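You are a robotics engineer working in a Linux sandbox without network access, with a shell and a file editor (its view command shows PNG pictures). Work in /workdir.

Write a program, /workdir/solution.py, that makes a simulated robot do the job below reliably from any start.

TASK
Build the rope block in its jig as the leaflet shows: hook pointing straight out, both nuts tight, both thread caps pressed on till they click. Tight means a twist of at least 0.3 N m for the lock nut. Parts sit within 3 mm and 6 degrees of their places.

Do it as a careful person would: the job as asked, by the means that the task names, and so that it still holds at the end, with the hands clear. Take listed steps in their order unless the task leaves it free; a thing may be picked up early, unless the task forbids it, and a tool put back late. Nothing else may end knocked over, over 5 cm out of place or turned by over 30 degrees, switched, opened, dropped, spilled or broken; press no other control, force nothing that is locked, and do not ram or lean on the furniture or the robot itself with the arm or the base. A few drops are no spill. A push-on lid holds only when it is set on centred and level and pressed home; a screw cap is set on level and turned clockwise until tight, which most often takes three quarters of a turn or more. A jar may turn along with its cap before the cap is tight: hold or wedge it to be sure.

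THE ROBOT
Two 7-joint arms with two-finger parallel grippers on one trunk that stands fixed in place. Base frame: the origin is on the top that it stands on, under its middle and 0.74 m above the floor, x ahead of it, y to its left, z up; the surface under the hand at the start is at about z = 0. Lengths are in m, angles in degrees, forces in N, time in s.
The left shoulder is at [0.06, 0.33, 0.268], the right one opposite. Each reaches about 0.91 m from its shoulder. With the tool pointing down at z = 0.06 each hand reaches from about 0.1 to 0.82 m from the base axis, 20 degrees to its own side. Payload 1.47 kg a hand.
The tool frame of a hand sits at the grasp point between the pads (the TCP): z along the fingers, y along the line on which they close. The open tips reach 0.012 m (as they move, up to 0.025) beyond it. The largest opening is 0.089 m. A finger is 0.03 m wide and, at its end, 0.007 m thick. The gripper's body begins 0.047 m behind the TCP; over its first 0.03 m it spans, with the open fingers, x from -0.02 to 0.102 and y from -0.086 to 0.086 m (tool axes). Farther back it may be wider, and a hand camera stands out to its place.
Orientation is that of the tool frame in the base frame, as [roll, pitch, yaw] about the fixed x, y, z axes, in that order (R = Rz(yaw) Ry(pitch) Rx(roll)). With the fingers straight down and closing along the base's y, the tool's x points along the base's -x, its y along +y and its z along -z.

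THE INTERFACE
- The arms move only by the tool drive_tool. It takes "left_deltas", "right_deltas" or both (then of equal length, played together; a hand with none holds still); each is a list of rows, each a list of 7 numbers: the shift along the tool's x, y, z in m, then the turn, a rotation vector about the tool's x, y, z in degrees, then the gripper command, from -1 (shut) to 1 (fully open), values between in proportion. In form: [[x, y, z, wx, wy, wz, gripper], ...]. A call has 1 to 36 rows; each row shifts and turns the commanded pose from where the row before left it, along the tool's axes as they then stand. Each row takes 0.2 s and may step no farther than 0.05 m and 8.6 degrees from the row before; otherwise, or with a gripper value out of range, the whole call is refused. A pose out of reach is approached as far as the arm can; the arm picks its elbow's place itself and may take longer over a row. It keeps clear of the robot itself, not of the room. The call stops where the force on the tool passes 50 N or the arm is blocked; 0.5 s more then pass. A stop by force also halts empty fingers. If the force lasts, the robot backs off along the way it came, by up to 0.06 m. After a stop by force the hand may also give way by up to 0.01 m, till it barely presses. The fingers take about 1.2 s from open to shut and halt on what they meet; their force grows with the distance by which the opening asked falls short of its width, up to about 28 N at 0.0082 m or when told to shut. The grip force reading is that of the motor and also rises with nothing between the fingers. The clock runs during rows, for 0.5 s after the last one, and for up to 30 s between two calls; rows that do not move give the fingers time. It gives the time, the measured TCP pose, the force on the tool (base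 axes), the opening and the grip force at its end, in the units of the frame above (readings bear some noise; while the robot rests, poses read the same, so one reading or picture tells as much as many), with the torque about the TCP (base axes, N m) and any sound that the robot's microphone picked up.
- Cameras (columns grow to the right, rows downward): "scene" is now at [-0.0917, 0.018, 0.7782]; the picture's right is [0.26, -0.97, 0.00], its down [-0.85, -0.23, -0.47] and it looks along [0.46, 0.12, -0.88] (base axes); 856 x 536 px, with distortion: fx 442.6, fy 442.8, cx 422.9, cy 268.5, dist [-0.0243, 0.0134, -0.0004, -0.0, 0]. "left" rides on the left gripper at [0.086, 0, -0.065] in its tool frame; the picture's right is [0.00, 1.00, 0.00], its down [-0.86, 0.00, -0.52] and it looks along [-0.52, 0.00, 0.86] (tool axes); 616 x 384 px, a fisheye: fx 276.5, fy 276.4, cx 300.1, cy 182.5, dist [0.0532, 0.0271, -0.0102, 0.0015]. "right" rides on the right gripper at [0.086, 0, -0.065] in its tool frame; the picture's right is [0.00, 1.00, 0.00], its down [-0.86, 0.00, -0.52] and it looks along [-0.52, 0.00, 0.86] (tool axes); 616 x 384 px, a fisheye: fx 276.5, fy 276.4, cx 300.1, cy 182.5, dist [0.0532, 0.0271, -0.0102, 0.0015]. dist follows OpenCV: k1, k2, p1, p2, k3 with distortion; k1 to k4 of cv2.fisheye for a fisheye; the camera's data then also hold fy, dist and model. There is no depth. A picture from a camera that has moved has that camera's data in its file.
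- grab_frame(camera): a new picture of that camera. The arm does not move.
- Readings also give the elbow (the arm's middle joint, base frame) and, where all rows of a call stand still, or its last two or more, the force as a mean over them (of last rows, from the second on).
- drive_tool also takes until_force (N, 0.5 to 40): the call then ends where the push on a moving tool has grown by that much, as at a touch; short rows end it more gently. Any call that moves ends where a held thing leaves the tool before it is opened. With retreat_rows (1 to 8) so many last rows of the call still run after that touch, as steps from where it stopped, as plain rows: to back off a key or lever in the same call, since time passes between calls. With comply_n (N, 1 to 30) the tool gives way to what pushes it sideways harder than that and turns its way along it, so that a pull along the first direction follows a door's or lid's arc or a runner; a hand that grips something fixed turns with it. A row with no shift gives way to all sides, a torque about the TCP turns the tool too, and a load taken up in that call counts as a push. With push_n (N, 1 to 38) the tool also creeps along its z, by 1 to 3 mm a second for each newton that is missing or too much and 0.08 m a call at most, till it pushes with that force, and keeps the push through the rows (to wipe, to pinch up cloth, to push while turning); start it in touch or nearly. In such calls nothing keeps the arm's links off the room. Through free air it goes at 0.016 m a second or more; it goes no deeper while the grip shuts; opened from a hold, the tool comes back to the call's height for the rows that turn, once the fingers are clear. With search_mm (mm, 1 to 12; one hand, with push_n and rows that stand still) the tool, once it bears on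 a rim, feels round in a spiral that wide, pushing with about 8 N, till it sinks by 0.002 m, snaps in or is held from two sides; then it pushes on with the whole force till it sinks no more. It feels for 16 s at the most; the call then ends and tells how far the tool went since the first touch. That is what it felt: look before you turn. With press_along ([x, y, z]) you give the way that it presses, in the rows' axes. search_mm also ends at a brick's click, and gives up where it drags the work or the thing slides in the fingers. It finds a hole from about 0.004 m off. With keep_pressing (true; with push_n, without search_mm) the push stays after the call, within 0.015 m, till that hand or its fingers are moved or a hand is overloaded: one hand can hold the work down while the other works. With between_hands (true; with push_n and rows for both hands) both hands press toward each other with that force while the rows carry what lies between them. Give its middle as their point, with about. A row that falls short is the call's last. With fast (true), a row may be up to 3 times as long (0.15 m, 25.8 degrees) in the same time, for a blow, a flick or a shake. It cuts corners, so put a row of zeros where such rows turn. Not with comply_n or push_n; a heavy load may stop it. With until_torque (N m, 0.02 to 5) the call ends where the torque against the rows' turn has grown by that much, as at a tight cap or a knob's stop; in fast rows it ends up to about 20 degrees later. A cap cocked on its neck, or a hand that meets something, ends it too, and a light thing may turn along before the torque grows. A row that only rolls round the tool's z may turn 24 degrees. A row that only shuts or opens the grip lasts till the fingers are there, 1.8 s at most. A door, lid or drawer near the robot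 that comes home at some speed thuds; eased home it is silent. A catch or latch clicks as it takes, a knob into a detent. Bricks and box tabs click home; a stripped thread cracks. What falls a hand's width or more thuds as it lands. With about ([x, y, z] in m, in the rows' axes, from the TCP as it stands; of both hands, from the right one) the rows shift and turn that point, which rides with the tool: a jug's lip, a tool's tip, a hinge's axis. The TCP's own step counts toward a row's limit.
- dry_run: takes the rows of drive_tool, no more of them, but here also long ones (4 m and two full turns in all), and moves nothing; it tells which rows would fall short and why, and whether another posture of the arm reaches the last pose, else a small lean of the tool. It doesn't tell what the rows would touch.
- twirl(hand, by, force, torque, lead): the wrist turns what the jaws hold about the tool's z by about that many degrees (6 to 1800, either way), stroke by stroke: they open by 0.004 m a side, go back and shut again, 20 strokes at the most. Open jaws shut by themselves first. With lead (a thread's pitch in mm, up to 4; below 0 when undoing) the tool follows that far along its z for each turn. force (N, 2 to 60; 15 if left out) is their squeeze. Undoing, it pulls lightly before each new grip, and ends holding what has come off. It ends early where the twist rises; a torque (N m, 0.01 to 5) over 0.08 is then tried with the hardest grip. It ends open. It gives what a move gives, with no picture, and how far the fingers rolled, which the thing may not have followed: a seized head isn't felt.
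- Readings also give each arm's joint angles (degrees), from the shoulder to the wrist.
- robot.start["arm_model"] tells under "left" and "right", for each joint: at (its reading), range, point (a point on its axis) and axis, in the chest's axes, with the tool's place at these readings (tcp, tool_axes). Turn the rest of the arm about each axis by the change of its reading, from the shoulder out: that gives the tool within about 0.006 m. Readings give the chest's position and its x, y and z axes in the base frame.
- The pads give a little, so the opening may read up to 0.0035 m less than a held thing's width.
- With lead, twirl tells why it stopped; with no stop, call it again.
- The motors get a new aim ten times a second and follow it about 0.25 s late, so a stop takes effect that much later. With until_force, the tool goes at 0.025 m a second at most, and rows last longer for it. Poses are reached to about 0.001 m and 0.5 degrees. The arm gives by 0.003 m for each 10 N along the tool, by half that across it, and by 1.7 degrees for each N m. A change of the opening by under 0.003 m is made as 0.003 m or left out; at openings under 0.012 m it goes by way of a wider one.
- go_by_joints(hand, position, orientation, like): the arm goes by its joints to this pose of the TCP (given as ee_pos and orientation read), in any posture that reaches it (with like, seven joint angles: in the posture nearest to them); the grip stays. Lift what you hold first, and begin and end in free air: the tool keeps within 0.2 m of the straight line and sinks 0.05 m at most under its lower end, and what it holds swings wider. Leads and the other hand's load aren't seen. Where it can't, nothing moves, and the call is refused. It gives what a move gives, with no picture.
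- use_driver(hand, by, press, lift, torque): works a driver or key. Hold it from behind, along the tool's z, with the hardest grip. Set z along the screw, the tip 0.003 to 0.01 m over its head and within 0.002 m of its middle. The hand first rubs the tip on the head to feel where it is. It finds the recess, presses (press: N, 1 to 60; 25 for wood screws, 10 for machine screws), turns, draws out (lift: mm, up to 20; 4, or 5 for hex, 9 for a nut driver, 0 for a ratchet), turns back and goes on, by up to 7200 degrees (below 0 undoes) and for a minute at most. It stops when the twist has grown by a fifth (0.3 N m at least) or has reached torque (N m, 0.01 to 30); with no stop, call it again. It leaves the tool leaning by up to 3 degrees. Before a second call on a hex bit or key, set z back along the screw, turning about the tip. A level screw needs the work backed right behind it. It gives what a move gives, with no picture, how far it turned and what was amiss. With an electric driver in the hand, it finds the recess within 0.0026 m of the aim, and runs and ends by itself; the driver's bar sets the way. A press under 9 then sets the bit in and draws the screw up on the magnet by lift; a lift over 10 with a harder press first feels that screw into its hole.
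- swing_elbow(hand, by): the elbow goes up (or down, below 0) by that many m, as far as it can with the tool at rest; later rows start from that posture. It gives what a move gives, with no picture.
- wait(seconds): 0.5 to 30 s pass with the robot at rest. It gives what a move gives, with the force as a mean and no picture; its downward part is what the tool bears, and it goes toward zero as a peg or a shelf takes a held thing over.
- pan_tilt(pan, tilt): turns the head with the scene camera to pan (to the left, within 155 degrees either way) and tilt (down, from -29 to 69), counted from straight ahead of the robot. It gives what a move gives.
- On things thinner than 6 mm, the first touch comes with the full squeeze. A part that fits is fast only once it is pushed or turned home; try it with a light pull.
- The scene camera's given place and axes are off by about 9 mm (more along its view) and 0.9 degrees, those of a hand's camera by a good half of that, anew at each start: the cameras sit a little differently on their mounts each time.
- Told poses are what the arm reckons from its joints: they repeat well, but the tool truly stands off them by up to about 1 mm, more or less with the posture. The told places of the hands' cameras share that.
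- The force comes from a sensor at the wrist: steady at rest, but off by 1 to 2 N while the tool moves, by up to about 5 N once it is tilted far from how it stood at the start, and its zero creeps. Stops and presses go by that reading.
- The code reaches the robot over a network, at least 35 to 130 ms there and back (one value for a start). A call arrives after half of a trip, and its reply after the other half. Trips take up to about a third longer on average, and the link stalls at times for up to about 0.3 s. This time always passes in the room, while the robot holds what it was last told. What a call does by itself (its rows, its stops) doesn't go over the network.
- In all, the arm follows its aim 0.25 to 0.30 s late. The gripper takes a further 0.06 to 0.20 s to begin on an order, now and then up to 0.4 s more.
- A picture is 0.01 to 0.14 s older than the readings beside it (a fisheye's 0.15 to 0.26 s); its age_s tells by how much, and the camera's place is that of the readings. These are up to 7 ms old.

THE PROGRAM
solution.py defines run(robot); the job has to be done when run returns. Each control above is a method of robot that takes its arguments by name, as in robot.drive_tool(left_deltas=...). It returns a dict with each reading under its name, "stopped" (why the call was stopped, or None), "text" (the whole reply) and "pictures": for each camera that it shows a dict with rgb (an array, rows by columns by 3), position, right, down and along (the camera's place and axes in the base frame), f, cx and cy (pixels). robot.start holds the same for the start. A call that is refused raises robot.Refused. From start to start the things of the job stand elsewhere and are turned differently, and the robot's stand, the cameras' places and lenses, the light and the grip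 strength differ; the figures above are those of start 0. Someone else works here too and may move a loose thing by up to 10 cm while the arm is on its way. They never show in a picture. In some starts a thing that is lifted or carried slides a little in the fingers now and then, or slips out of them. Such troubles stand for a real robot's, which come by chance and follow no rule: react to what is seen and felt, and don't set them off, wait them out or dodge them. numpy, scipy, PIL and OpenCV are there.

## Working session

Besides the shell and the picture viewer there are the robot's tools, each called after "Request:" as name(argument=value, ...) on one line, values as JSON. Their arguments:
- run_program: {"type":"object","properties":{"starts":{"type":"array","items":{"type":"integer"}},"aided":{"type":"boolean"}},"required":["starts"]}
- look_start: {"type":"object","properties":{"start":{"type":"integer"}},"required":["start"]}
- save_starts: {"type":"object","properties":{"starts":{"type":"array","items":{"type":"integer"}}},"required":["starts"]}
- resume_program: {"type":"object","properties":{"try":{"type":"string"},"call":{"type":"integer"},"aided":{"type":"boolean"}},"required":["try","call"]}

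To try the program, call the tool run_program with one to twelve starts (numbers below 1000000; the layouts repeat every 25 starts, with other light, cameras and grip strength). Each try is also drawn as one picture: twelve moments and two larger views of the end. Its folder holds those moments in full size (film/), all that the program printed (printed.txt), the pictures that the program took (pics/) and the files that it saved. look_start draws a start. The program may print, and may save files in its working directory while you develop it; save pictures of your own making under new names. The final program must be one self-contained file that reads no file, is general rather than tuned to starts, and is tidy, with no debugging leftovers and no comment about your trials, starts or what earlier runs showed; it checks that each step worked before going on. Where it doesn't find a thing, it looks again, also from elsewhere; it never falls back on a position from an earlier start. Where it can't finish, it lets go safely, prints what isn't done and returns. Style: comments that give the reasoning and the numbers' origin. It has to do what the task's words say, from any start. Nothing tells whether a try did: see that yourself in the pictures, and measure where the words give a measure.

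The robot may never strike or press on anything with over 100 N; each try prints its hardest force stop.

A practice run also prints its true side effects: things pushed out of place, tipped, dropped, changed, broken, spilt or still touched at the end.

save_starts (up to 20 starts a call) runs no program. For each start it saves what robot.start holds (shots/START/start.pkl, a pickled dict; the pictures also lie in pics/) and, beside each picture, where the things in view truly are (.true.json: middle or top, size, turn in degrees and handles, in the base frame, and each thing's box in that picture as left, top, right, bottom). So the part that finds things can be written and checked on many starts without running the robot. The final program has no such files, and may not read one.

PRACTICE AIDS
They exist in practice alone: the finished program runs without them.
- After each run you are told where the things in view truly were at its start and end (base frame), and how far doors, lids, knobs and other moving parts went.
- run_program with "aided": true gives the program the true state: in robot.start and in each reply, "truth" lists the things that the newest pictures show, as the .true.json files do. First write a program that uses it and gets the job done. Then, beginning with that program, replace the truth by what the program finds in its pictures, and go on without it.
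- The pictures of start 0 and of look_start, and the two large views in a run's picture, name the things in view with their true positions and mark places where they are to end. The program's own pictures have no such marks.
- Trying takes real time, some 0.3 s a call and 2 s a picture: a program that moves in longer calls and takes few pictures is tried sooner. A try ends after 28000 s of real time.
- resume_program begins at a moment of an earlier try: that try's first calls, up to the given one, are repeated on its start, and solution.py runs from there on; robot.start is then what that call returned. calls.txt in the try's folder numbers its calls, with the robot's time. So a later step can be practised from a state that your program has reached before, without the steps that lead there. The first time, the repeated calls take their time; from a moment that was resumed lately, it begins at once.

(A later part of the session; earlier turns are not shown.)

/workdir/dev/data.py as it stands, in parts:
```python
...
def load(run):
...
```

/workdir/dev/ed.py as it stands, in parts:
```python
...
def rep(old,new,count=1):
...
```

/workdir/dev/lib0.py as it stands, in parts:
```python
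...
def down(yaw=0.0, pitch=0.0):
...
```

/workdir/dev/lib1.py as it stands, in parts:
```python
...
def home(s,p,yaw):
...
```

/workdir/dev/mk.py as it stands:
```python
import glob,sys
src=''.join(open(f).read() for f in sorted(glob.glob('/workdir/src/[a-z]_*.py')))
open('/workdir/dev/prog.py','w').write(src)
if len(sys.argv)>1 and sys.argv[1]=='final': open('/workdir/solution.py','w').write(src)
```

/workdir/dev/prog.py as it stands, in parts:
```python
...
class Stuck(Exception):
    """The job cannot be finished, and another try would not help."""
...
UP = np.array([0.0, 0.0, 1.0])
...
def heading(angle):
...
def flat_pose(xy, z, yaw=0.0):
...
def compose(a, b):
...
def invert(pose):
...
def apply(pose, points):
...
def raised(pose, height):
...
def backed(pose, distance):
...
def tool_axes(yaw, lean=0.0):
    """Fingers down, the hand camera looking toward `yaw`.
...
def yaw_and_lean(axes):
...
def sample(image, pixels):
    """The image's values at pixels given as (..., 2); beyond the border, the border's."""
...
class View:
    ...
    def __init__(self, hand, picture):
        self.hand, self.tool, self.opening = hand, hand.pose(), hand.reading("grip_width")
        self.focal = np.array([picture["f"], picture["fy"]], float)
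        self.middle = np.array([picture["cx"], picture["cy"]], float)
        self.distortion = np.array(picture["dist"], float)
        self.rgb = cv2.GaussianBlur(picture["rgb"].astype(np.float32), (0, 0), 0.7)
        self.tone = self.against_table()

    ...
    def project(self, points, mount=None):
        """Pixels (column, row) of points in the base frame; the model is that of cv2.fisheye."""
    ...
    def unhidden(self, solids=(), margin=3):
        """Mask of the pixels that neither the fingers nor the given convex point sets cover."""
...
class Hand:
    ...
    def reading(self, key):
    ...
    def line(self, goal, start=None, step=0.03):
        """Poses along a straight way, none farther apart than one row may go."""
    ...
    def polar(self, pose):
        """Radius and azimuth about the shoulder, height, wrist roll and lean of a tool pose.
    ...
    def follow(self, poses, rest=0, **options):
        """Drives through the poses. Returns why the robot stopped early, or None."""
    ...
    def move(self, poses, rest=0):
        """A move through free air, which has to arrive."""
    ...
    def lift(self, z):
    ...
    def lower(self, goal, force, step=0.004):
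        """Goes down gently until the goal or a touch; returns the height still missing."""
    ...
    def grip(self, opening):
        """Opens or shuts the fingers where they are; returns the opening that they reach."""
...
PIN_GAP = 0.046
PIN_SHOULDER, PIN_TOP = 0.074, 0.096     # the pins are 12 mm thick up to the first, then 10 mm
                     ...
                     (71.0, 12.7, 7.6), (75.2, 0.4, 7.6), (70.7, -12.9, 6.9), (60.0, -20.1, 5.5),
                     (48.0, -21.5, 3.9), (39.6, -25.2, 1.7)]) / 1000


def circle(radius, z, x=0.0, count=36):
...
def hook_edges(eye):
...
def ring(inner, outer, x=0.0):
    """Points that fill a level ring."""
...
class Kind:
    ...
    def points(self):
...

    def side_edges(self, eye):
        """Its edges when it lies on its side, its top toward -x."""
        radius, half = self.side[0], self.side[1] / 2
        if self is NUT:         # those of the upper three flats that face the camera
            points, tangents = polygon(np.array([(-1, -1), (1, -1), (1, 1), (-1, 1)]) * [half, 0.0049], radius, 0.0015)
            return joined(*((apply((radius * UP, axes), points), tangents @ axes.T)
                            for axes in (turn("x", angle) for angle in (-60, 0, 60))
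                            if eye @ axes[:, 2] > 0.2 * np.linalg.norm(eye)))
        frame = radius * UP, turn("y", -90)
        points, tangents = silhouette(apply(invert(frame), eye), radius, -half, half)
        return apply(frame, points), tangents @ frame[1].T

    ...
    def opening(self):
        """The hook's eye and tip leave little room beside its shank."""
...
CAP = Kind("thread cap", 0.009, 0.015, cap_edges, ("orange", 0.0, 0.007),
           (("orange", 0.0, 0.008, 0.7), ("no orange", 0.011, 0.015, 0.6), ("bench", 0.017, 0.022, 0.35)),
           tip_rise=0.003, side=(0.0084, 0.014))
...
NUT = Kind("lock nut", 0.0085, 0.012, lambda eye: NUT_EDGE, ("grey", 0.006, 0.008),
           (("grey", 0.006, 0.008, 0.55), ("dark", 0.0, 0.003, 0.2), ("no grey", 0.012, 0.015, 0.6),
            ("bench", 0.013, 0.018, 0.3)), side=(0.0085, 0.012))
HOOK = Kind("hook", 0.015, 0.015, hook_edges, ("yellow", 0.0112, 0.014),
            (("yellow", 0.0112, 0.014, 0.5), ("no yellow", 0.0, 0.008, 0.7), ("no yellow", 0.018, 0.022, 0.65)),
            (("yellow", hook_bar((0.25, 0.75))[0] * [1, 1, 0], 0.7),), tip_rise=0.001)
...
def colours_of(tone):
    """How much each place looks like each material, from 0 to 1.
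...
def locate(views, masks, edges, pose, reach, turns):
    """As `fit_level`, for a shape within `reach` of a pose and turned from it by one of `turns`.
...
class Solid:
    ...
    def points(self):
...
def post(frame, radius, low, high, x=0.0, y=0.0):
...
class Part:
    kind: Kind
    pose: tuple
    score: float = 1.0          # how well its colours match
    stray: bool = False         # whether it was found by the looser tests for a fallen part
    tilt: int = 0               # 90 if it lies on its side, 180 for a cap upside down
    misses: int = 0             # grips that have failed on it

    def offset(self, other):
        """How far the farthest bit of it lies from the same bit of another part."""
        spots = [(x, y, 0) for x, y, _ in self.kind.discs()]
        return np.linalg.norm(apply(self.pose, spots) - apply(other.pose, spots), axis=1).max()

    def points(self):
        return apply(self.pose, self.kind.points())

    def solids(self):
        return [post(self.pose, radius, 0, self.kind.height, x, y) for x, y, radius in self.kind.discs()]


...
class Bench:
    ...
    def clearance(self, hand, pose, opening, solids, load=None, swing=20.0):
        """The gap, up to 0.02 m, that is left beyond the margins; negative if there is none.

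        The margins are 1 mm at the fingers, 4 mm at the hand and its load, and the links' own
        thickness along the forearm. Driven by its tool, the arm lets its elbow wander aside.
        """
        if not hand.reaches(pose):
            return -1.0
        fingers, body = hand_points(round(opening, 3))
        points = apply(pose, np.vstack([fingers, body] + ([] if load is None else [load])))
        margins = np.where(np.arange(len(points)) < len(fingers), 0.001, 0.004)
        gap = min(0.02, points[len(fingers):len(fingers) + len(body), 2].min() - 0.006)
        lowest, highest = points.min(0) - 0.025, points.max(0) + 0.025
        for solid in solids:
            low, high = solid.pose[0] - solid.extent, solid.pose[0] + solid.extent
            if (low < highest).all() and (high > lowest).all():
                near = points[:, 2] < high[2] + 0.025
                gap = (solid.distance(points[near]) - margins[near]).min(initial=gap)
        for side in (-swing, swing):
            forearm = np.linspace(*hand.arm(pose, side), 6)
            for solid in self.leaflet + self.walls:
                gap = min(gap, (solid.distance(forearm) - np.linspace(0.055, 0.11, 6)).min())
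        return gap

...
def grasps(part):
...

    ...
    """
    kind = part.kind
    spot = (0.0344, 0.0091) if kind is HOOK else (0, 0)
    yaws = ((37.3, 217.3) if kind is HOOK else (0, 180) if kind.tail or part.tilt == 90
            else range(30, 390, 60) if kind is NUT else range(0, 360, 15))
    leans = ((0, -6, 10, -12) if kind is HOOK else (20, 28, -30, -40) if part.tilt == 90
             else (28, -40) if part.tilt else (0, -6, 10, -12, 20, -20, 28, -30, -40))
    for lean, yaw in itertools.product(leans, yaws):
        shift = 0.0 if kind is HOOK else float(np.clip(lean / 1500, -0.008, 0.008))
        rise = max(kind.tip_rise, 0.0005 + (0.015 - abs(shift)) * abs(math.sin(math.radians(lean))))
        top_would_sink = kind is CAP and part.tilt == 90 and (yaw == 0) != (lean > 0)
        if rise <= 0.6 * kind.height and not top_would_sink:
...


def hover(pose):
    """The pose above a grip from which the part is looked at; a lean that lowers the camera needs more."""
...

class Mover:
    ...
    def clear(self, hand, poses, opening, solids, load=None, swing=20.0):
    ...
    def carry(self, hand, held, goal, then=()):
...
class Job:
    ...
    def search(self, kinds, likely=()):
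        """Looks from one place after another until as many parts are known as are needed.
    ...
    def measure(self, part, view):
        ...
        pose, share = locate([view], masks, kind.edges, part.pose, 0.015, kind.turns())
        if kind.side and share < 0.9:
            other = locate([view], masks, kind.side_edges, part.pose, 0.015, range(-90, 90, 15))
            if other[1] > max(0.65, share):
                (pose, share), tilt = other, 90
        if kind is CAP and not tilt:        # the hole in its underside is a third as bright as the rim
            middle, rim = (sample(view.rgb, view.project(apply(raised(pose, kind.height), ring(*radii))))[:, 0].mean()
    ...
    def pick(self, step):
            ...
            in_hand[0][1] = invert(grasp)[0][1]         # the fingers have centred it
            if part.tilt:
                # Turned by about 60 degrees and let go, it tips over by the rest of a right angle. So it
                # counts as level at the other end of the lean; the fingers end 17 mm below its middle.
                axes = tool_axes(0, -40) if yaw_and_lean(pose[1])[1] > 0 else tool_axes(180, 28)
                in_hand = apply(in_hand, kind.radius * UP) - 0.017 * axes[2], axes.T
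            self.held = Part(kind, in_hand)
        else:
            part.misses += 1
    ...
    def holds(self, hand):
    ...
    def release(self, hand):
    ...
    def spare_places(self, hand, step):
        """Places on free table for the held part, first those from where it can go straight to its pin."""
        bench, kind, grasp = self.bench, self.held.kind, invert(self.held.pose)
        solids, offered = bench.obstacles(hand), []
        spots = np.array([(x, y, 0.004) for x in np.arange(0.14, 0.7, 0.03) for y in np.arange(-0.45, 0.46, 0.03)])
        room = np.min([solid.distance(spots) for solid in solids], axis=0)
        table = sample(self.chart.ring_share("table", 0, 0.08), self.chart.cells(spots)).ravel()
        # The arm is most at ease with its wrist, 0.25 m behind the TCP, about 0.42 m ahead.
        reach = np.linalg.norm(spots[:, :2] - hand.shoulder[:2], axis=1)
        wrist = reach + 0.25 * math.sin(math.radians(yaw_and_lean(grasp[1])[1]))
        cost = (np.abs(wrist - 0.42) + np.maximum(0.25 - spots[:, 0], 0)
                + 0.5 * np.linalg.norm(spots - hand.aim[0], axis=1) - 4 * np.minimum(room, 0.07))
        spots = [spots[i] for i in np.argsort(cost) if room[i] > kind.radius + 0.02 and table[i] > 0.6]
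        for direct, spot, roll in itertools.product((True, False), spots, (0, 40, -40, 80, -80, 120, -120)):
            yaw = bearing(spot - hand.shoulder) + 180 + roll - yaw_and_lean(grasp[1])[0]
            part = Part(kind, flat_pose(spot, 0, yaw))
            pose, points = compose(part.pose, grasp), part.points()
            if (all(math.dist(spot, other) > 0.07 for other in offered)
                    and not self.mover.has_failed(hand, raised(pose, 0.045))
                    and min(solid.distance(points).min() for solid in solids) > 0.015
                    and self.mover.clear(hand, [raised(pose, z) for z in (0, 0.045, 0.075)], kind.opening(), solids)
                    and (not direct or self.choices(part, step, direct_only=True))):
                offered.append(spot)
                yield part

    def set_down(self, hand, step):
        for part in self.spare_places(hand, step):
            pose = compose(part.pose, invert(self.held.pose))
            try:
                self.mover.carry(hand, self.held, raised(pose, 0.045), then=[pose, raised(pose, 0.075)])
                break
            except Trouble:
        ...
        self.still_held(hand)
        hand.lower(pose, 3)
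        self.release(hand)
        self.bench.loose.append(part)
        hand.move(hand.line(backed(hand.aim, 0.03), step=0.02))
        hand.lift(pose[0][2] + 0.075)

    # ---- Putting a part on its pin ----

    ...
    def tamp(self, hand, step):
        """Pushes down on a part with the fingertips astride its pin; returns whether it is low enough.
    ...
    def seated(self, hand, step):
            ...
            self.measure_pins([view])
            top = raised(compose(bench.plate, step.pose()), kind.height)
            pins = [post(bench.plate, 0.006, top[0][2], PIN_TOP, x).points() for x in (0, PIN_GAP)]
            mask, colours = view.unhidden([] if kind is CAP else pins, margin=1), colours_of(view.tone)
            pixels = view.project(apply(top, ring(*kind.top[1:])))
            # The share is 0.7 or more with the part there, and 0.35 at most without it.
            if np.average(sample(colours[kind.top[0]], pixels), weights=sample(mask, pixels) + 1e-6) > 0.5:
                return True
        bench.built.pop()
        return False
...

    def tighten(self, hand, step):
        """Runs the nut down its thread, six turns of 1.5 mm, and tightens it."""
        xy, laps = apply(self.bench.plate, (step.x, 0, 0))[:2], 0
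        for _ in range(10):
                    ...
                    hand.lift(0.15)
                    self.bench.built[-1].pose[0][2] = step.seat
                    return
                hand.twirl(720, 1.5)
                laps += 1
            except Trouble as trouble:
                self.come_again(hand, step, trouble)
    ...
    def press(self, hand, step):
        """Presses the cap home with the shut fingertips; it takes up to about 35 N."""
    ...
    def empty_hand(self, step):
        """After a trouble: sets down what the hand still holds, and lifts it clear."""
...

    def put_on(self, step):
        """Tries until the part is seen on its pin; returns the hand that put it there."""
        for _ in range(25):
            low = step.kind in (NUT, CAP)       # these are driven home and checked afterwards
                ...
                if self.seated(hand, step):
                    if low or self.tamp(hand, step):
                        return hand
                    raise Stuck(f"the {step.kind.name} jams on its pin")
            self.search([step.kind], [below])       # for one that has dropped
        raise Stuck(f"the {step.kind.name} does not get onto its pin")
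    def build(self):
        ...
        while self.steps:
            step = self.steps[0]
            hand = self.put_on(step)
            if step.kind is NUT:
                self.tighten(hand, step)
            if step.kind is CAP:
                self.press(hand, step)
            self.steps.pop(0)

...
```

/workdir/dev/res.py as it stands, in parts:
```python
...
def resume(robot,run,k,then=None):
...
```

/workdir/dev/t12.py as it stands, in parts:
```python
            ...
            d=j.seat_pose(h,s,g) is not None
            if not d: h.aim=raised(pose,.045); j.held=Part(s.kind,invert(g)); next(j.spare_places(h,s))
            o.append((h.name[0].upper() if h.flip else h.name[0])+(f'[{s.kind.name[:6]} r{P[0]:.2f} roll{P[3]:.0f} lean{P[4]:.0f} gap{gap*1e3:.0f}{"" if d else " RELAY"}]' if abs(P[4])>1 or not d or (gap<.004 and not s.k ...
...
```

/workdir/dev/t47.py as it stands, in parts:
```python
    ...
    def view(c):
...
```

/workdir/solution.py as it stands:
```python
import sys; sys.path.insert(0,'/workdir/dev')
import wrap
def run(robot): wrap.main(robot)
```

```bash
cd /workdir; cat dev/ed.py; cat > /tmp/e5.py <<'EOF'
import sys; sys.path.insert(0,'/workdir/dev')
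from ed import *
rep('d_parts','''    def side_edges(self, eye):
        """Its edges when it lies on its side, its top toward -x."""
        radius, half''','''    def fallen_edges(self, eye):
        """Its edges when it lies on its side, its top toward -x; the hook's when it is upside down."""
        if self is HOOK:
            return tuple(edge * [1, -1, 1] for edge in hook_edges(eye * [1, -1, 1]))
        radius, half''')
rep('f_bench','''    tilt: int = 0               # 90 if it lies on its side, 180 for a cap upside down''','''    tilt: int = 0               # 90 if it lies on its side, 180 for a cap, a nut or the hook upside down''')
rep('g_move','''    kind = part.kind
    spot = (0.0344, 0.0091) if kind is HOOK else (0, 0)
    yaws = ((37.3, 217.3) if kind is HOOK else (0, 180) if kind.tail or part.tilt == 90
            else range(30, 390, 60) if kind is NUT else range(0, 360, 15))
    leans = ((0, -6, 10, -12) if kind is HOOK else (20, 28, -30, -40) if part.tilt == 90
             else (28, -40) if part.tilt else (0, -6, 10, -12, 20, -20, 28, -30, -40))
''','''    kind, spot = part.kind, (0, 0)
    yaws = (0, 180) if kind.tail or part.tilt == 90 else range(30, 390, 60) if kind is NUT else range(0, 360, 15)
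    leans = {0: (0, -6, 10, -12, 20, -20, 28, -30, -40), 90: (20, 28, -30, -40), 180: (28, -40)}[part.tilt]
    if kind is HOOK:
        mirror, leans = (-1, (24,)) if part.tilt else (1, leans[:4])
        spot, yaws = SHANK * [1, mirror], (mirror * SHANK_SLANT, mirror * SHANK_SLANT + 180)
''')
rep('g_move','''        top_would_sink = kind is CAP and part.tilt == 90''','''        top_would_sink = kind in (CAP, NUT) and part.tilt == 90''')
rep('g_move','''def hover(pose):''','''def tipped(part, in_hand):
    """The pose in the tool's frame in which a toppled part will come to lie, let go at the other end of the lean.

    Turned by about 60 degrees, a small part tips over by the rest of a right angle; the fingers
    end 17 mm below its middle. The hook is stood on its end, past the vertical, and so lies down
    on its other face as the fingers draw back.
    """
    yaw, lean = yaw_and_lean(in_hand[1].T)
    if part.kind is HOOK:
        axes = tool_axes(180 - yaw, -80)
        return invert((np.r_[SHANK + 0.03 * heading(-yaw), 0.036] - 0.018 * axes[:, 2], axes))
    axes = tool_axes(0, -40) if lean > 0 else tool_axes(180, 28)
    return apply(in_hand, part.kind.radius * UP) - 0.017 * axes[2], axes.T


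def hover(pose):''')
rep('d_parts','''                     (48.0, -21.5, 3.9), (39.6, -25.2, 1.7)]) / 1000
''','''                     (48.0, -21.5, 3.9), (39.6, -25.2, 1.7)]) / 1000
SHANK, SHANK_SLANT = np.array([0.0344, 0.0091]), 37.3       # the middle and the direction of its straight stretch
''')
rep('h_job','''        if kind.side and share < 0.9:
            other = locate([view], masks, kind.side_edges, part.pose, 0.015, range(-90, 90, 15))
            if other[1] > max(0.65, share):
                (pose, share), tilt = other, 90
''','''        if (kind.side or kind is HOOK) and share < 0.9:
            turns = range(-90, 90, 15) if kind.side else range(-12, 13, 2)
            other = locate([view], masks, kind.fallen_edges, part.pose, 0.015, turns)
            if other[1] > max(0.65, share):
                (pose, share), tilt = other, 90 if kind.side else 180
        if kind is NUT and not tilt:        # its two faces look alike
            tilt = 180 * (part.tilt == 180)
''')
rep('h_job','''            if part.tilt:
                # Turned by about 60 degrees and let go, it tips over by the rest of a right angle. So it
                # counts as level at the other end of the lean; the fingers end 17 mm below its middle.
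                axes = tool_axes(0, -40) if yaw_and_lean(pose[1])[1] > 0 else tool_axes(180, 28)
                in_hand = apply(in_hand, kind.radius * UP) - 0.017 * axes[2], axes.T
            self.held = Part(kind, in_hand)
''','''            self.held = Part(kind, tipped(part, in_hand) if part.tilt else in_hand)
''')
rep('h_job','''        # The arm is most at ease with its wrist, 0.25 m behind the TCP, about 0.42 m ahead.
        reach = np.linalg.norm(spots[:, :2] - hand.shoulder[:2], axis=1)
        wrist = reach + 0.25 * math.sin(math.radians(yaw_and_lean(grasp[1])[1]))
''','''        # The arm is most at ease with its wrist, 0.25 m behind the TCP, about 0.42 m ahead. A tool that
        # lies almost level has to point across the arm, or joint 5 might turn over on the way.
        lean, side = yaw_and_lean(grasp[1])[1], math.copysign(1, hand.polar(hand.aim)[3])
        rolls, back = ((0, 40, -40, 80, -80, 120, -120), 0.03) if lean > -60 else ((90 * side, 115 * side), 0.1)
        reach = np.linalg.norm(spots[:, :2] - hand.shoulder[:2], axis=1)
        wrist = np.hypot(*(np.outer((1, 0), reach).T + 0.25 * heading(lean)[1] * heading(rolls[0])).T)
''')
rep('h_job','''itertools.product((True, False), spots, (0, 40, -40, 80, -80, 120, -120)):''','''itertools.product((True, False), spots, rolls):''')
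rep('h_job','''            pose, points = compose(part.pose, grasp), part.points()
''','''            pose, points = compose(part.pose, grasp), part.points()
            away = [backed(pose, back), raised(backed(pose, back), 0.075 - back * heading(lean)[0])]
''')
rep('h_job','''                    and self.mover.clear(hand, [raised(pose, z) for z in (0, 0.045, 0.075)], kind.opening(), solids)
''','''                    and self.mover.clear(hand, [pose, raised(pose, 0.045), *away], kind.opening(), solids)
''')
rep('h_job','''                yield part
''','''                yield part, pose, away
''')
rep('h_job','''        """Places on free table for the held part, first those from where it can go straight to its pin."""
''','''        """Places on free table for the held part, first those from where it can go straight to its pin.

        Gives the part as it will lie, the tool's pose there and the tool's way off.
        """
''')
rep('h_job','''        for part in self.spare_places(hand, step):
            pose = compose(part.pose, invert(self.held.pose))
            try:
                self.mover.carry(hand, self.held, raised(pose, 0.045), then=[pose, raised(pose, 0.075)])
''','''        for part, pose, away in self.spare_places(hand, step):
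            try:
                self.mover.carry(hand, self.held, raised(pose, 0.045), then=[pose, *away])
''')
rep('h_job','''        hand.lower(pose, 3)
        self.release(hand)
        self.bench.loose.append(part)
        hand.move(hand.line(backed(hand.aim, 0.03), step=0.02))
        hand.lift(pose[0][2] + 0.075)
''','''        hand.lower(pose, 3)
        part.tilt = self.held.tilt
        self.release(hand)
        self.bench.loose.append(part)
        hand.move(hand.line(raised(away[0], hand.aim[0][2] - pose[0][2]), step=0.01))
        hand.lift(away[1][0][2])
''')
rep('h_job','''            top = raised(compose(bench.plate, step.pose()), kind.height)
            pins = [post(bench.plate, 0.006, top[0][2], PIN_TOP, x).points() for x in (0, PIN_GAP)]
            mask, colours = view.unhidden([] if kind is CAP else pins, margin=1), colours_of(view.tone)
            pixels = view.project(apply(top, ring(*kind.top[1:])))
            # The share is 0.7 or more with the part there, and 0.35 at most without it.
            if np.average(sample(colours[kind.top[0]], pixels), weights=sample(mask, pixels) + 1e-6) > 0.5:
                return True
''','''            colour = colours_of(view.tone)[kind.top[0]]
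            for z in {step.seat + kind.height, step.pose()[0][2] + kind.height}:
                pins = [post(bench.plate, 0.006, z, PIN_TOP, x).points() for x in (0, PIN_GAP)]
                mask = view.unhidden([] if kind is CAP else pins, margin=1)
                pixels = view.project(apply(bench.plate, ring(*kind.top[1:], step.x) + z * UP))
                # The share is 0.7 or more with the part there, and 0.35 at most without it.
                if np.average(sample(colour, pixels), weights=sample(mask, pixels) + 1e-6) > 0.5:
                    return True
''')
rep('h_job','''    def tighten(self, hand, step):
        """Runs the nut down its thread, six turns of 1.5 mm, and tightens it."""
''','''    def comes_off(self, hand, step):
        """Pulls lightly at a nut that does not get tight; returns whether it came off its pin.

        One that has landed upside down looks no different, but does not take the thread.
        """
        low = hand.aim
        hand.grip(0.0)
        if hand.follow(hand.line(raised(low, 0.035), step=0.0012), until_force=3):
            hand.follow(hand.line(low))
            hand.grip(NUT.opening())
            return False
        nut = flat_pose(low[0], step.seat, yaw_and_lean(low[1])[0] + 90)
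        self.held = Part(NUT, compose(invert(low), nut), tilt=180)
        self.bench.built.pop()
        return True

    def tighten(self, hand, step):
        """Runs the nut down, three laps of two turns of 1.5 mm, and tightens it; returns whether it holds."""
''')
rep('h_job','''                    self.bench.built[-1].pose[0][2] = step.seat
                    return
''','''                    self.bench.built[-1].pose[0][2] = step.seat
                    return True
                if laps >= 5 and self.comes_off(hand, step):
                    return False
''')
rep('h_job','''    def put_on(self, step):
        """Tries until the part is seen on its pin; returns the hand that put it there."""
''','''    def fasten(self, hand, step, low):
        """Drives home a part that is on its pin; returns False if it had to come off again."""
        if step.kind is NUT:
            return self.tighten(hand, step)
        if step.kind is CAP:
            self.press(hand, step)
        elif not low and not self.tamp(hand, step):
            raise Stuck(f"the {step.kind.name} jams on its pin")
        return True

    def put_on(self, step):
        """Tries until the part is seen on its pin and felt to be home."""
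''')
rep('h_job','''                    if low or self.tamp(hand, step):
                        return hand
                    raise Stuck(f"the {step.kind.name} jams on its pin")
''','''                    if self.fasten(hand, step, low):
                        return
                    self.empty_hand(step)
''')
rep('h_job','''            step = self.steps[0]
            hand = self.put_on(step)
            if step.kind is NUT:
                self.tighten(hand, step)
            if step.kind is CAP:
                self.press(hand, step)
''','''            self.put_on(self.steps[0])
''')
rep('f_bench','''            for solid in self.leaflet + self.walls:
''','''            for solid in self.leaflet + self.walls + (self.spanner + self.pins() if forearm[0, 2] < 0.2 else []):
''')
EOF
python3 /tmp/e5.py; python3 dev/mk.py; sed -n 99,135p runs/042_start903/log.txt | cut -c1-170; cd dev; python3 res.py 042_start903; python3 res.py 042_start904; grep -n "" ../runs/042_start904/log.txt | sed -n '/===== lock nut/,$p' | cut -c1-150 | head -80
```

```text
import glob
def rep(old,new,count=1):
    hits=[f for f in sorted(glob.glob('/workdir/src/[a-z]_*.py')) if old in open(f).read()]
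    assert len(hits)==1 or (count==0 and hits),(len(hits),old)
    for f in hits:
        s=open(f).read(); assert count==0 or s.count(old)==count,(s.count(old),old)
        open(f,'w').write(s.replace(old,new))
def between(a,b,new):
    "replaces from the start of a up to (not including) b"
    hits=[f for f in sorted(glob.glob('/workdir/src/[a-z]_*.py')) if a in open(f).read()]
    assert len(hits)==1,(len(hits),a)
    s=open(hits[0]).read(); assert s.count(a)==1,a; i=s.index(a); k=s.index(b,i) if b else len(s)
    open(hits[0],'w').write(s[:i]+new+s[k:])
[333 494s] !! hook on the hook pin at 32 mm: INJECTED drop at [0.431 0.199 0.115]
[336 497s] climb [39, -20, 16, 11, 0]
[340 500s] look_at [0.43 0.2 ] True
[340 500s] choose hook [0.377 0.291] left [35, -9, 3, 9, 0]
[347 508s]    fit measure [-3.08 -2.79] -0.0 q 0.95
[347 508s]    fit measure [ 0.58 -0.8 ] -0.8 q 0.98
[350 513s] lower -0.1 F[0.0, 0.1, 0.4] M[-0.03, 0.0, 0.01]
[351 514s] grip 14.0
[355 520s] grip 0.0
[355 520s] !! hook on the hook pin at 32 mm: INJECTED drop at [0.341 0.049 0.161]
[360 525s] look_at [0.34 0.05] True
[360 525s] choose hook [0.453 0.141] left [47, -26, 3, 17, -6]
[367 533s]    fit measure [-0.3 -0.4] -1.0 q 0.75
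[370 537s] lower 13.1 F[-0.3, -0.2, 0.7] M[0.01, -0.03, 0.0]
[372 540s] !! hook on the hook pin at 32 mm: the fingers missed the hook, ending 22 mm apart
[374 541s] climb [46, -27, 14, 16, -6]
[374 541s] choose hook [0.452 0.141] left [47, -26, 3, 16, -6]
[378 543s]    fit measure [1.47 0.93] 0.1 q 0.73
[381 547s] lower 13.3 F[-0.2, 0.2, 0.4] M[-0.04, -0.02, 0.01]
[383 549s] !! hook on the hook pin at 32 mm: the fingers missed the hook, ending 22 mm apart
[385 550s] climb [46, -27, 14, 16, -6]
[385 550s] choose hook [0.454 0.14 ] left [47, -26, 3, 16, -6]
[389 555s]    fit measure [0.57 0.05] -0.1 q 0.78
[392 560s] lower 12.6 F[0.2, -0.1, 0.8] M[0.0, 0.04, 0.02]
[395 568s] drag hook [0.419 0.201 0.   ] True
[395 568s] choose hook [0.419 0.201] left [42, -21, 3, 10, 0]
[399 571s]    fit measure [-2.36 -0.13] 0.0 q 1.0
[399 571s]    fit measure [ 3.23 -0.63] -0.2 q 0.77
[402 575s] lower 13.6 F[0.1, -0.1, 0.6] M[-0.02, -0.01, 0.02]
[404 578s] !! hook on the hook pin at 32 mm: the fingers missed the hook, ending 22 mm apart
[406 579s] climb [42, -21, 13, 11, 0]
[406 579s] choose hook [0.421 0.198] left [42, -21, 3, 11, 0]
[410 581s]    fit measure [0.07 0.12] -0.0 q 1.0
[410 581s]    fit measure [0.19 0.29] 0.1 q 0.77
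[413 585s] lower 13.4 F[-0.7, -0.1, 2.2] M[0.0, 0.05, 0.01]
[415 587s] !! hook on the hook pin at 32 mm: the fingers missed the hook, ending 22 mm apart
[417 588s] climb [42, -21, 13, 11, 0]
[(0, 'space', 105), (1, 'sheav', 135), (2, 'divid', 180), (3, 'brass', 213), (4, 'sheav', 289), (5, 'hook', 318)]
[(0, 'space', 105), (1, 'sheav', 177), (2, 'divid', 206), (3, 'brass', 400), (4, 'sheav', 505), (5, 'hook', 555), (6, 'divid', 590), (7, 'space', 632), (8, 'sheav', 819), (9, 'top p', 937), (10, 'lock ', 1483)]
449:[1483 2209s] ===== lock nut on the main pin at 75 mm
450:[1483 2209s] choose lock nut [0.519 0.17 ] left [49, -19, 3, 49, 0]
451:[1490 2220s]    fit measure [-0.13 -0.13] -0.0 q 1.0
452:[1490 2220s]    fit measure [-0.91 -0.17] -22.6 q 1.0
453:[1493 2224s] lower -0.2 F[-0.1, 0.2, 0.2] M[-0.06, -0.02, 0.0]
454:[1494 2226s] grip 17.2
455:[1498 2233s] grip 0.0
456:[1498 2233s] !! lock nut on the main pin at 75 mm: INJECTED drop at [0.36  0.099 0.162]
457:[1503 2238s] look_at [0.36 0.1 ] True
458:[1503 2238s] choose lock nut [0.45  0.066] left [47, -34, 3, 4, 0]
459:[1510 2247s]    fit measure [0.28 0.11] -0.0 q 0.99
460:[1510 2247s]    fit measure [ 0.18 -0.16] 19.7 q 1.0
461:[1513 2251s] lower -0.3 F[0.4, 0.2, 0.3] M[-0.05, 0.06, 0.0]
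462:[1514 2253s] grip 16.8
463:[1518 2258s] grip 0.0
464:[1518 2258s] !! lock nut on the main pin at 75 mm: INJECTED drop at [0.409 0.08  0.116]
465:[1521 2260s] climb [43, -36, 16, -11, 0]
466:[1525 2264s] look_at [0.41 0.08] True
467:[1525 2264s] choose lock nut [0.428 0.072] left [45, -35, 3, 5, 0]
468:[1532 2273s]    fit measure [-0.26 -0.03] 0.0 q 0.99
469:[1532 2273s]    fit measure [-0.34  0.81] -2.1 q 1.0
470:[1535 2277s] lower -0.2 F[0.2, 0.1, 0.2] M[-0.04, 0.03, 0.01]
471:[1536 2279s] grip 16.8
472:[1540 2283s] grip 0.0
473:[1540 2283s] !! lock nut on the main pin at 75 mm: INJECTED drop at [0.411 0.079 0.099]
474:[1543 2286s] climb [43, -36, 14, -11, 0]
475:[1547 2290s] look_at [0.41 0.08] True
476:[1547 2290s] choose lock nut [0.427 0.073] left [45, -35, 3, 5, 0]
477:[1554 2298s]    fit measure [ 0.34 -0.08] 0.0 q 1.0
478:[1554 2298s]    fit measure [-0.07 -0.48] -1.5 q 1.0
479:[1557 2302s] lower -0.7 F[0.2, 0.7, -0.1] M[-0.13, 0.04, 0.01]
480:[1558 2304s] grip 16.8
481:[1567 2312s]    fit measure_held [-0.7  0.4] 0.4 q 1.0
482:[1567 2312s]    fit measure_pins [-0.05  0.17] 0.1 q 0.88
483:[1570 2317s] lower 10.1 F[-0.1, 0.6, 0.2] M[-0.05, -0.04, 0.0]
484:[1572 2320s] feel_for_hole True
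485:[1574 2323s] lower 0.2 F[-0.4, 0.4, 0.0] M[-0.06, -0.05, 0.01]
486:[1579 2328s]    fit measure_pins [-0.02 -0.17] -0.0 q 0.83
487:[1582 2330s]    fit measure_pins [0.34 0.18] 0.0 q 0.67
488:[1582 2330s] seated lock nut on the main pin at 75 mm False
489:[1586 2334s] look_at [0.3  0.07] True
490:[1590 2337s] look_at [0.38 0.  ] True
491:[1597 2344s] look_at [0.15 0.  ] True
492:[1604 2351s] look_at [0.38 0.22] True
493:[1611 2358s] look_at [0.15 0.22] True
494:[1619 2368s] look_at [ 0.38 -0.22] True
495:[1627 2378s] look_at [0.6 0. ] True
496:[1635 2389s] look_at [ 0.15 -0.22] True
497:[1643 2400s] look_at [0.6  0.22] True
498:[1650 2407s] look_at [0.38 0.47] True
499:[1658 2416s] look_at [ 0.6  -0.22] True
500:[1666 2425s] look_at [0.15 0.47] True
501:[1673 2432s] look_at [0.6  0.47] True
502:[1673 2432s] look_at [0.8 0. ] False
503:[1678 2441s] look_at [0.8  0.22] False
504:[1680 2443s] look_at [ 0.38 -0.47] False
505:[1686 2452s] look_at [ 0.15 -0.47] True
506:[1686 2452s] look_at [ 0.8  -0.22] False
507:[1693 2461s] look_at [ 0.6  -0.47] True
508:[1701 2472s] look_at [0.8  0.47] True
509:[1709 2485s] look_at [ 0.8  -0.47] True
510:[1709 2485s] choose lock nut [0.218 0.167] left [23, -46, 3, 87, 0]
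511:[1717 2498s]    fit measure [-0.26 -0.28] -0.6 q 1.0
512:[1720 2503s] lower -0.5 F[-0.3, 0.4, 0.0] M[-0.07, -0.03, 0.0]
513:[1721 2504s] grip 16.8
514:[1725 2511s] grip 0.0
515:[1725 2511s] !! lock nut on the main pin at 75 mm: INJECTED drop at [0.238 0.109 0.152]
516:[1730 2517s] look_at [0.24 0.11] True
517:[1737 2525s] look_at [0.15 0.  ] True
518:[1744 2532s] look_at [0.15 0.22] True
519:[1751 2540s] look_at [0.38 0.  ] True
520:[1758 2547s] look_at [0.38 0.22] True
521:[1766 2556s] look_at [ 0.15 -0.22] True
522:[1773 2563s] look_at [ 0.38 -0.22] True
523:[1781 2573s] look_at [0.15 0.47] True
524:[1788 2581s] look_at [0.6 0. ] True
525:[1795 2588s] look_at [0.6  0.22] True
526:[1802 2596s] look_at [0.38 0.47] True
527:[1810 2606s] look_at [ 0.6  -0.22] True
528:[1818 2617s] look_at [0.6  0.47] TrueTraceback (most recent call last):
  File "/tmp/e5.py", line 3, in <module>
    rep('d_parts','''    def side_edges(self, eye):
    ~~~^^^^^^^^^^^^^^^^^^^^^^^^^^^^^^^^^^^^^^^^^^^^
            """Its edges when it lies on its side, its top toward -x."""
            ^^^^^^^^^^^^^^^^^^^^^^^^^^^^^^^^^^^^^^^^^^^^^^^^^^^^^^^^^^^^
    ...<3 lines>...
                return tuple(edge * [1, -1, 1] for edge in hook_edges(eye * [1, -1, 1]))
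                ^^^^^^^^^^^^^^^^^^^^^^^^^^^^^^^^^^^^^^^^^^^^^^^^^^^^^^^^^^^^^^^^^^^^^^^^
            radius, half''')
            ^^^^^^^^^^^^^^^^
  File "/workdir/dev/ed.py", line 4, in rep
    assert len(hits)==1 or (count==0 and hits),(len(hits),old)
           ^^^^^^^^^^^^^^^^^^^^^^^^^^^^^^^^^^^
AssertionError: (0, 'd_parts')
```

```bash
cd /workdir; sed -i -E "s/^rep\('[a-h]_[a-z]+',/rep(/" /tmp/e5.py; sed -i 's|wrist = np.hypot(\*(np.outer((1, 0), reach).T + 0.25 \* heading(lean)\[1\] \* heading(rolls\[0\])).T)|wrist = reach + 0.25 * heading(lean)[1] * heading(rolls[0])[0]|' /tmp/e5.py; python3 /tmp/e5.py && python3 dev/mk.py; grep -n "side_edges\|wrist = " src/*.py; sed -i 's/next(j.spare_places(h,s))/next(j.spare_places(h,s))/' dev/t12.py
cat > solution.py <<'EOF'
import sys; sys.path.insert(0,'/workdir/dev')
import res
from prog import *
def then(j):
    for h in j.hands: h.aim=h.pose(); h.opening=h.reading('grip_width')
    j.mover.active=j.hands[0]
    j.bench.loose=[p for p in j.bench.loose if p.kind is not HOOK]
    j.search([HOOK],[np.array([.45,.14])])
    j.put_on(j.steps[0])
def run(robot): res.resume(robot,'042_start903',5,then)
EOF
```

```text
src/c_hand.py:93:        wrist = flange + (-0.076 if self.flip else 0.076) * inward / np.linalg.norm(inward)
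src/h_job.py:418:        wrist = reach + 0.25 * heading(lean)[1] * heading(rolls[0])[0]
```

Request:
resume_program(try="042_start903", call=360, aided=true)

```text
start 903: the program ran to its end; ended at 732 s after 146 calls; force stops 0; side effects: none; picture: runs/043_start903/film.png
truly, at the start (base frame, m): rope sheave middle [0.193, 0.187, 0.008], turned -73.0 degrees; rope sheave middle [0.342, 0.174, 0.008], turned -49.0 degrees; rope sheave middle [0.276, 0.413, 0.008], turned 90.0 degrees; divider plate middle [0.25, -0.223, 0.016], turned -90.0 degrees; black spacer middle [0.31, 0.289, 0.008], turned 28.0 degrees; divider plate middle [0.34, -0.223, 0.016], turned -90.0 degrees; black spacer middle [0.166, 0.265, 0.008], turned 38.0 degrees; top cheek plate middle [0.43, -0.223, 0.017], turned -90.0 degrees; brass hook bush middle [0.149, 0.414, 0.008], turned 71.0 degrees; lifting hook middle [0.45, 0.333, 0.008], turned -7.0 degrees; lock nut middle [0.447, 0.09, 0.006], turned 1.0 degrees; thread cap middle [0.495, 0.014, 0.008], turned 124.0 degrees; lock nut middle [0.324, -0.101, 0.006], turned 53.0 degrees; thread cap middle [0.391, 0.241, 0.008], turned 93.0 degrees; block leaflet middle [0.654, 0.003, 0.133], turned -95.0 degrees; pinned cheek plate middle [0.3, 0.054, 0.051], turned -90.0 degrees
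truly, at the end (base frame, m): rope sheave middle [0.193, 0.187, 0.008], turned -73.0 degrees; rope sheave middle [0.3, 0.071, 0.02], turned -111.0 degrees; rope sheave middle [0.299, 0.071, 0.04], turned -13.0 degrees; divider plate middle [0.25, -0.223, 0.016], turned -90.0 degrees; black spacer middle [0.301, 0.025, 0.02], turned -46.0 degrees; divider plate middle [0.3, 0.056, 0.03], turned -88.0 degrees; black spacer middle [0.166, 0.265, 0.008], turned 38.0 degrees; top cheek plate middle [0.43, -0.223, 0.017], turned -90.0 degrees; brass hook bush middle [0.301, 0.025, 0.04], turned -23.0 degrees; lifting hook middle [0.3, -0.008, 0.04], turned -93.0 degrees; lock nut middle [0.562, 0.171, 0.006], turned 139.0 degrees; thread cap middle [0.495, 0.014, 0.008], turned 124.0 degrees; lock nut middle [0.324, -0.101, 0.006], turned 53.0 degrees; thread cap middle [0.385, 0.238, 0.008], turned 97.0 degrees; pinned cheek plate middle [0.3, 0.055, 0.051], turned -88.0 degrees; blue box spanner middle [0.33, -0.35, 0.054], turned 0.0 degrees
```

```bash
cd /workdir; cut -c1-170 runs/043_start903/log.txt | head -70; python3 - <<'EOF'
import pickle
calls=pickle.load(open('/workdir/runs/043_start903/calls.pkl','rb'))
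for i,(n,k,r) in enumerate(calls):
    t=[x for x in r.get('truth',[]) if 'lifting' in x['name']]
    if n=='grab_frame' and t: print(i,{k:v for k,v in t[0].items() if k in('centre','yaw','tilt')})
    if 'left_joint angles' in r and n in('drive_tool','go_by_joints') and i<50: print(i,n,r['left_ee_pos'],r['left_orientation'],r['left_joint angles'],r['left_grip_width'],r.get('heard'))
EOF
```

```text
[7 533s] look_at [0.45 0.14] True
[7 533s] ===== hook on the hook pin at 32 mm
[7 533s] choose hook [0.452 0.14 ] left [47, -26, 3, 20, -6]
[14 541s]    fit measure [-0.13 -0.07] -4.8 q 0.75
[14 541s]    fit measure [-0.19 -0.1 ] -3.6 q 0.94
[14 541s] choose hook [0.452 0.141] TILT180 left [47, -29, 3, -55, 24]
[21 550s]    fit measure [0.16 0.6 ] -1.0 q 0.78
[21 550s]    fit measure [0.11 0.59] 0.2 q 0.99
[24 556s] lower -0.0 F[0.3, -0.2, 0.4] M[0.0, 0.04, 0.03]
[25 557s] grip 14.3
[29 565s] lower 12.0 F[0.4, -0.5, -2.5] M[-0.04, 0.04, -0.08]
[32 570s] set_down [0.44 0.15 0.  ]
[32 570s] choose hook [0.44 0.15] left [44, -21, 3, 85, 0]
[39 582s]    fit measure [-14.51  -1.98] -5.8 q 0.03
[39 582s]    fit measure [-14.96  -0.07] -6.6 q 0.02
[46 592s] look_at [0.44 0.15] True
[53 601s]    fit measure [1.2  0.47] 0.1 q 0.59
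[53 601s]    fit measure [1.8  0.72] 0.5 q 0.55
[56 606s] lower 18.8 F[0.3, -0.3, 1.6] M[-0.03, 0.01, 0.01]
[59 614s] drag hook [0.293 0.218 0.   ] True
[59 614s] choose hook [0.293 0.218] left [29, -23, 3, 41, 0]
[63 618s]    fit measure [-14.5   -2.04] 1.6 q 0.01
[63 618s]    fit measure [-14.69  -2.93] -9.3 q 0.03
[70 627s] look_at [0.29 0.22] True
[77 636s]    fit measure [-0.6   1.43] -1.2 q 0.62
[77 636s]    fit measure [-0.34  1.41] -0.1 q 0.54
[80 641s] lower 18.2 F[0.6, -0.3, 1.8] M[-0.07, 0.0, 0.0]
[83 648s] drag hook [0.297 0.209 0.   ] True
[83 648s] choose hook [0.297 0.209] left [30, -24, 3, 48, 0]
[87 652s]    fit measure [-14.48  -3.52] -6.6 q 0.09
[87 652s]    fit measure [-13.61  -2.76] -12.4 q 0.07
[94 662s] look_at [0.3  0.21] True
[94 662s] !! hook on the hook pin at 32 mm: no hand can get at a hook
[94 662s] choose hook [0.303 0.152] left [33, -33, 3, 48, 0]
[101 670s]    fit measure [-0.    0.59] -3.0 q 0.59
[101 670s]    fit measure [-0.87  0.86] -5.5 q 0.5
[104 675s] lower 1.6 F[-0.1, 0.3, 1.0] M[0.0, 0.01, 0.02]
[105 677s] grip 14.8
[114 685s]    fit measure_held [ 0.15 -0.68] -5.6 q 0.44
[117 691s] lower 0.7 F[0.2, 0.0, -1.5] M[0.01, 0.05, 0.01]
[120 695s] set_down [0.44 0.15 0.  ]
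[120 695s] choose hook [0.44 0.15] left [45, -27, 3, -4, 0]
[124 697s]    fit measure [-0.95  2.47] 3.8 q 0.98
[127 701s] lower 1.2 F[0.2, 0.2, 0.3] M[-0.02, 0.05, 0.01]
[128 703s] grip 14.3
[137 711s]    fit measure_held [ 0.01 -0.06] 0.2 q 0.81
[137 711s]    fit measure_pins [-0.12  0.14] 0.0 q 0.8
[141 727s] lower -0.1 F[0.2, 0.1, -1.5] M[-0.01, 0.03, 0.02]
[146 732s]    fit measure_pins [ 0.28 -0.08] -0.0 q 0.89
[146 732s] seated hook on the hook pin at 32 mm True
#34 drive_tool None thud 
cpu 14
2 drive_tool [0.3411, 0.0496, 0.3497] [179.9, -0.1, -45.1] [26.0, -16.5, 15.9, 113.2, 4.6, 82.6, -4.4] 0.0889 None
3 go_by_joints [0.4507, 0.1406, 0.3498] [180.0, -0.1, -26.1] [24.2, -8.6, 1.5, 106.3, 0.3, 82.3, -0.5] 0.0889 None
5 drive_tool [0.4499, 0.1396, 0.2401] [179.9, 0.0, -26.1] [23.9, -7.2, 2.0, 122.8, 0.4, 64.4, -0.5] 0.0889 None
7 {'centre': [0.475, 0.114, 0.008], 'yaw': -46.0, 'tilt': 180}
9 drive_tool [0.4501, 0.14, 0.3506] [179.9, -0.1, -26.1] [23.4, -8.6, 2.3, 106.2, 0.5, 82.4, -0.5] 0.0889 None
10 go_by_joints [0.4811, 0.1235, 0.3501] [-180.0, 0.0, -5.8] [22.5, -1.7, 3.5, 98.9, 0.2, 82.9, 20.2] 0.0889 None
12 drive_tool [0.4811, 0.1236, 0.102] [-179.8, -5.9, -5.8] [22.4, 7.4, 4.4, 132.3, -5.0, 34.9, 24.9] 0.0216 None
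14 {'centre': [0.475, 0.114, 0.008], 'yaw': -46.0, 'tilt': 180}
16 drive_tool [0.4808, 0.1242, 0.3499] [-180.0, -0.2, -5.7] [21.1, -2.0, 4.9, 99.2, 0.1, 82.6, 20.2] 0.0216 None
17 go_by_joints [0.4703, 0.0987, 0.35] [179.9, -0.1, -84.0] [23.1, -1.4, 6.2, 98.5, 0.3, 82.9, -54.8] 0.0216 None
19 drive_tool [0.4701, 0.0986, 0.1525] [-179.9, 24.0, -83.8] [34.6, 17.4, 3.3, 107.0, -18.8, 73.7, -37.8] 0.0216 None
21 {'centre': [0.475, 0.114, 0.008], 'yaw': -46.0, 'tilt': 180}
23 drive_tool [0.4721, 0.0901, 0.0518] [-179.9, 24.0, -83.8] [34.7, 27.8, 3.2, 109.6, -21.3, 61.5, -32.8] 0.0216 None
24 drive_tool [0.4716, 0.0997, 0.0297] [-179.9, 24.0, -83.8] [34.1, 29.4, 2.7, 111.4, -22.2, 58.1, -32.2] 0.0216 None
25 drive_tool [0.4714, 0.0996, 0.0298] [-180.0, 24.0, -83.9] [34.1, 29.4, 2.7, 111.4, -22.2, 58.2, -32.3] 0.0143 None
26 drive_tool [0.4727, 0.0794, 0.0756] [-180.0, 24.0, -83.8] [35.0, 26.5, 4.0, 107.1, -20.4, 65.4, -33.3] 0.0143 None
28 drive_tool [0.4617, 0.1628, 0.0841] [-179.4, -80.0, -115.7] [-21.7, 43.0, 17.1, 109.2, 49.8, 88.7, -150.0] 0.0143 None
29 drive_tool [0.4612, 0.1627, 0.0511] [180.0, -79.9, -115.2] [-20.0, 47.7, 15.3, 107.0, 49.5, 87.3, -152.3] 0.014 None
30 drive_tool [0.4612, 0.1627, 0.0514] [179.8, -79.9, -115.0] [-20.0, 47.6, 15.3, 107.0, 49.5, 87.3, -152.2] 0.0213 None
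31 drive_tool [0.503, 0.2514, 0.0685] [179.8, -79.8, -115.0] [-25.8, 52.6, 12.5, 92.3, 43.1, 98.8, -148.1] 0.0213 None
32 drive_tool [0.5032, 0.2513, 0.1145] [179.6, -79.9, -114.7] [-26.9, 46.7, 13.6, 94.6, 44.1, 101.2, -145.3] 0.0213 None
34 drive_tool [0.5037, 0.2517, 0.3508] [-180.0, -0.2, -115.3] [-10.2, -5.6, 18.9, 102.6, 2.0, 82.8, -107.0] 0.0213 thud
35 go_by_joints [0.4665, 0.1733, 0.3501] [179.9, -0.2, 64.4] [17.9, -8.3, 3.0, 105.9, 0.3, 82.3, 85.2] 0.0213 None
37 drive_tool [0.4669, 0.1738, 0.1014] [179.9, -0.2, 64.3] [17.2, 4.7, 3.9, 134.3, -0.7, 40.9, 86.0] 0.0213 None
39 {'centre': [0.328, 0.135, 0.012], 'yaw': -20.0, 'tilt': 15}
41 drive_tool [0.4664, 0.1737, 0.3507] [179.9, -0.2, 64.3] [16.3, -8.4, 4.4, 106.0, 0.5, 82.3, 84.9] 0.0213 None
42 go_by_joints [0.4397, 0.1495, 0.3503] [179.9, -0.3, -25.5] [23.7, -11.4, 1.5, 109.0, 0.3, 82.1, -0.3] 0.0213 None
44 drive_tool [0.4399, 0.1505, 0.2398] [179.9, -0.1, -25.4] [23.3, -9.8, 1.9, 125.6, 0.4, 64.2, -0.5] 0.0889 None
46 {'centre': [0.328, 0.135, 0.012], 'yaw': -20.0, 'tilt': 15}
48 drive_tool [0.4404, 0.1502, 0.3506] [179.9, -0.1, -25.4] [22.9, -11.3, 2.1, 108.9, 0.5, 82.3, -0.5] 0.0889 None
49 go_by_joints [0.2955, 0.1452, 0.35] [-179.9, 0.1, -38.0] [38.0, -34.5, 0.1, 127.8, 0.0, 86.8, 0.1] 0.0889 None
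53 {'centre': [0.328, 0.135, 0.012], 'yaw': -20.0, 'tilt': 15}
63 {'centre': [0.331, 0.131, 0.011], 'yaw': -14.0, 'tilt': 13}
70 {'centre': [0.331, 0.131, 0.011], 'yaw': -14.0, 'tilt': 13}
77 {'centre': [0.331, 0.131, 0.011], 'yaw': -14.0, 'tilt': 13}
87 {'centre': [0.336, 0.137, 0.011], 'yaw': -25.0, 'tilt': 13}
94 {'centre': [0.336, 0.137, 0.011], 'yaw': -25.0, 'tilt': 13}
101 {'centre': [0.336, 0.137, 0.011], 'yaw': -25.0, 'tilt': 13}
110 {'centre': [0.334, 0.049, 0.147], 'yaw': -92.0, 'tilt': 13}
114 {'centre': [0.234, -0.018, 0.147], 'yaw': -92.0, 'tilt': 13}
124 {'centre': [0.458, 0.12, 0.008], 'yaw': -65.0, 'tilt': 0}
133 {'centre': [0.333, 0.05, 0.144], 'yaw': -93.0, 'tilt': 0}
137 {'centre': [0.234, -0.017, 0.144], 'yaw': -93.0, 'tilt': 0}
146 {'centre': [0.3, -0.008, 0.04], 'yaw': -93.0, 'tilt': 0}
```

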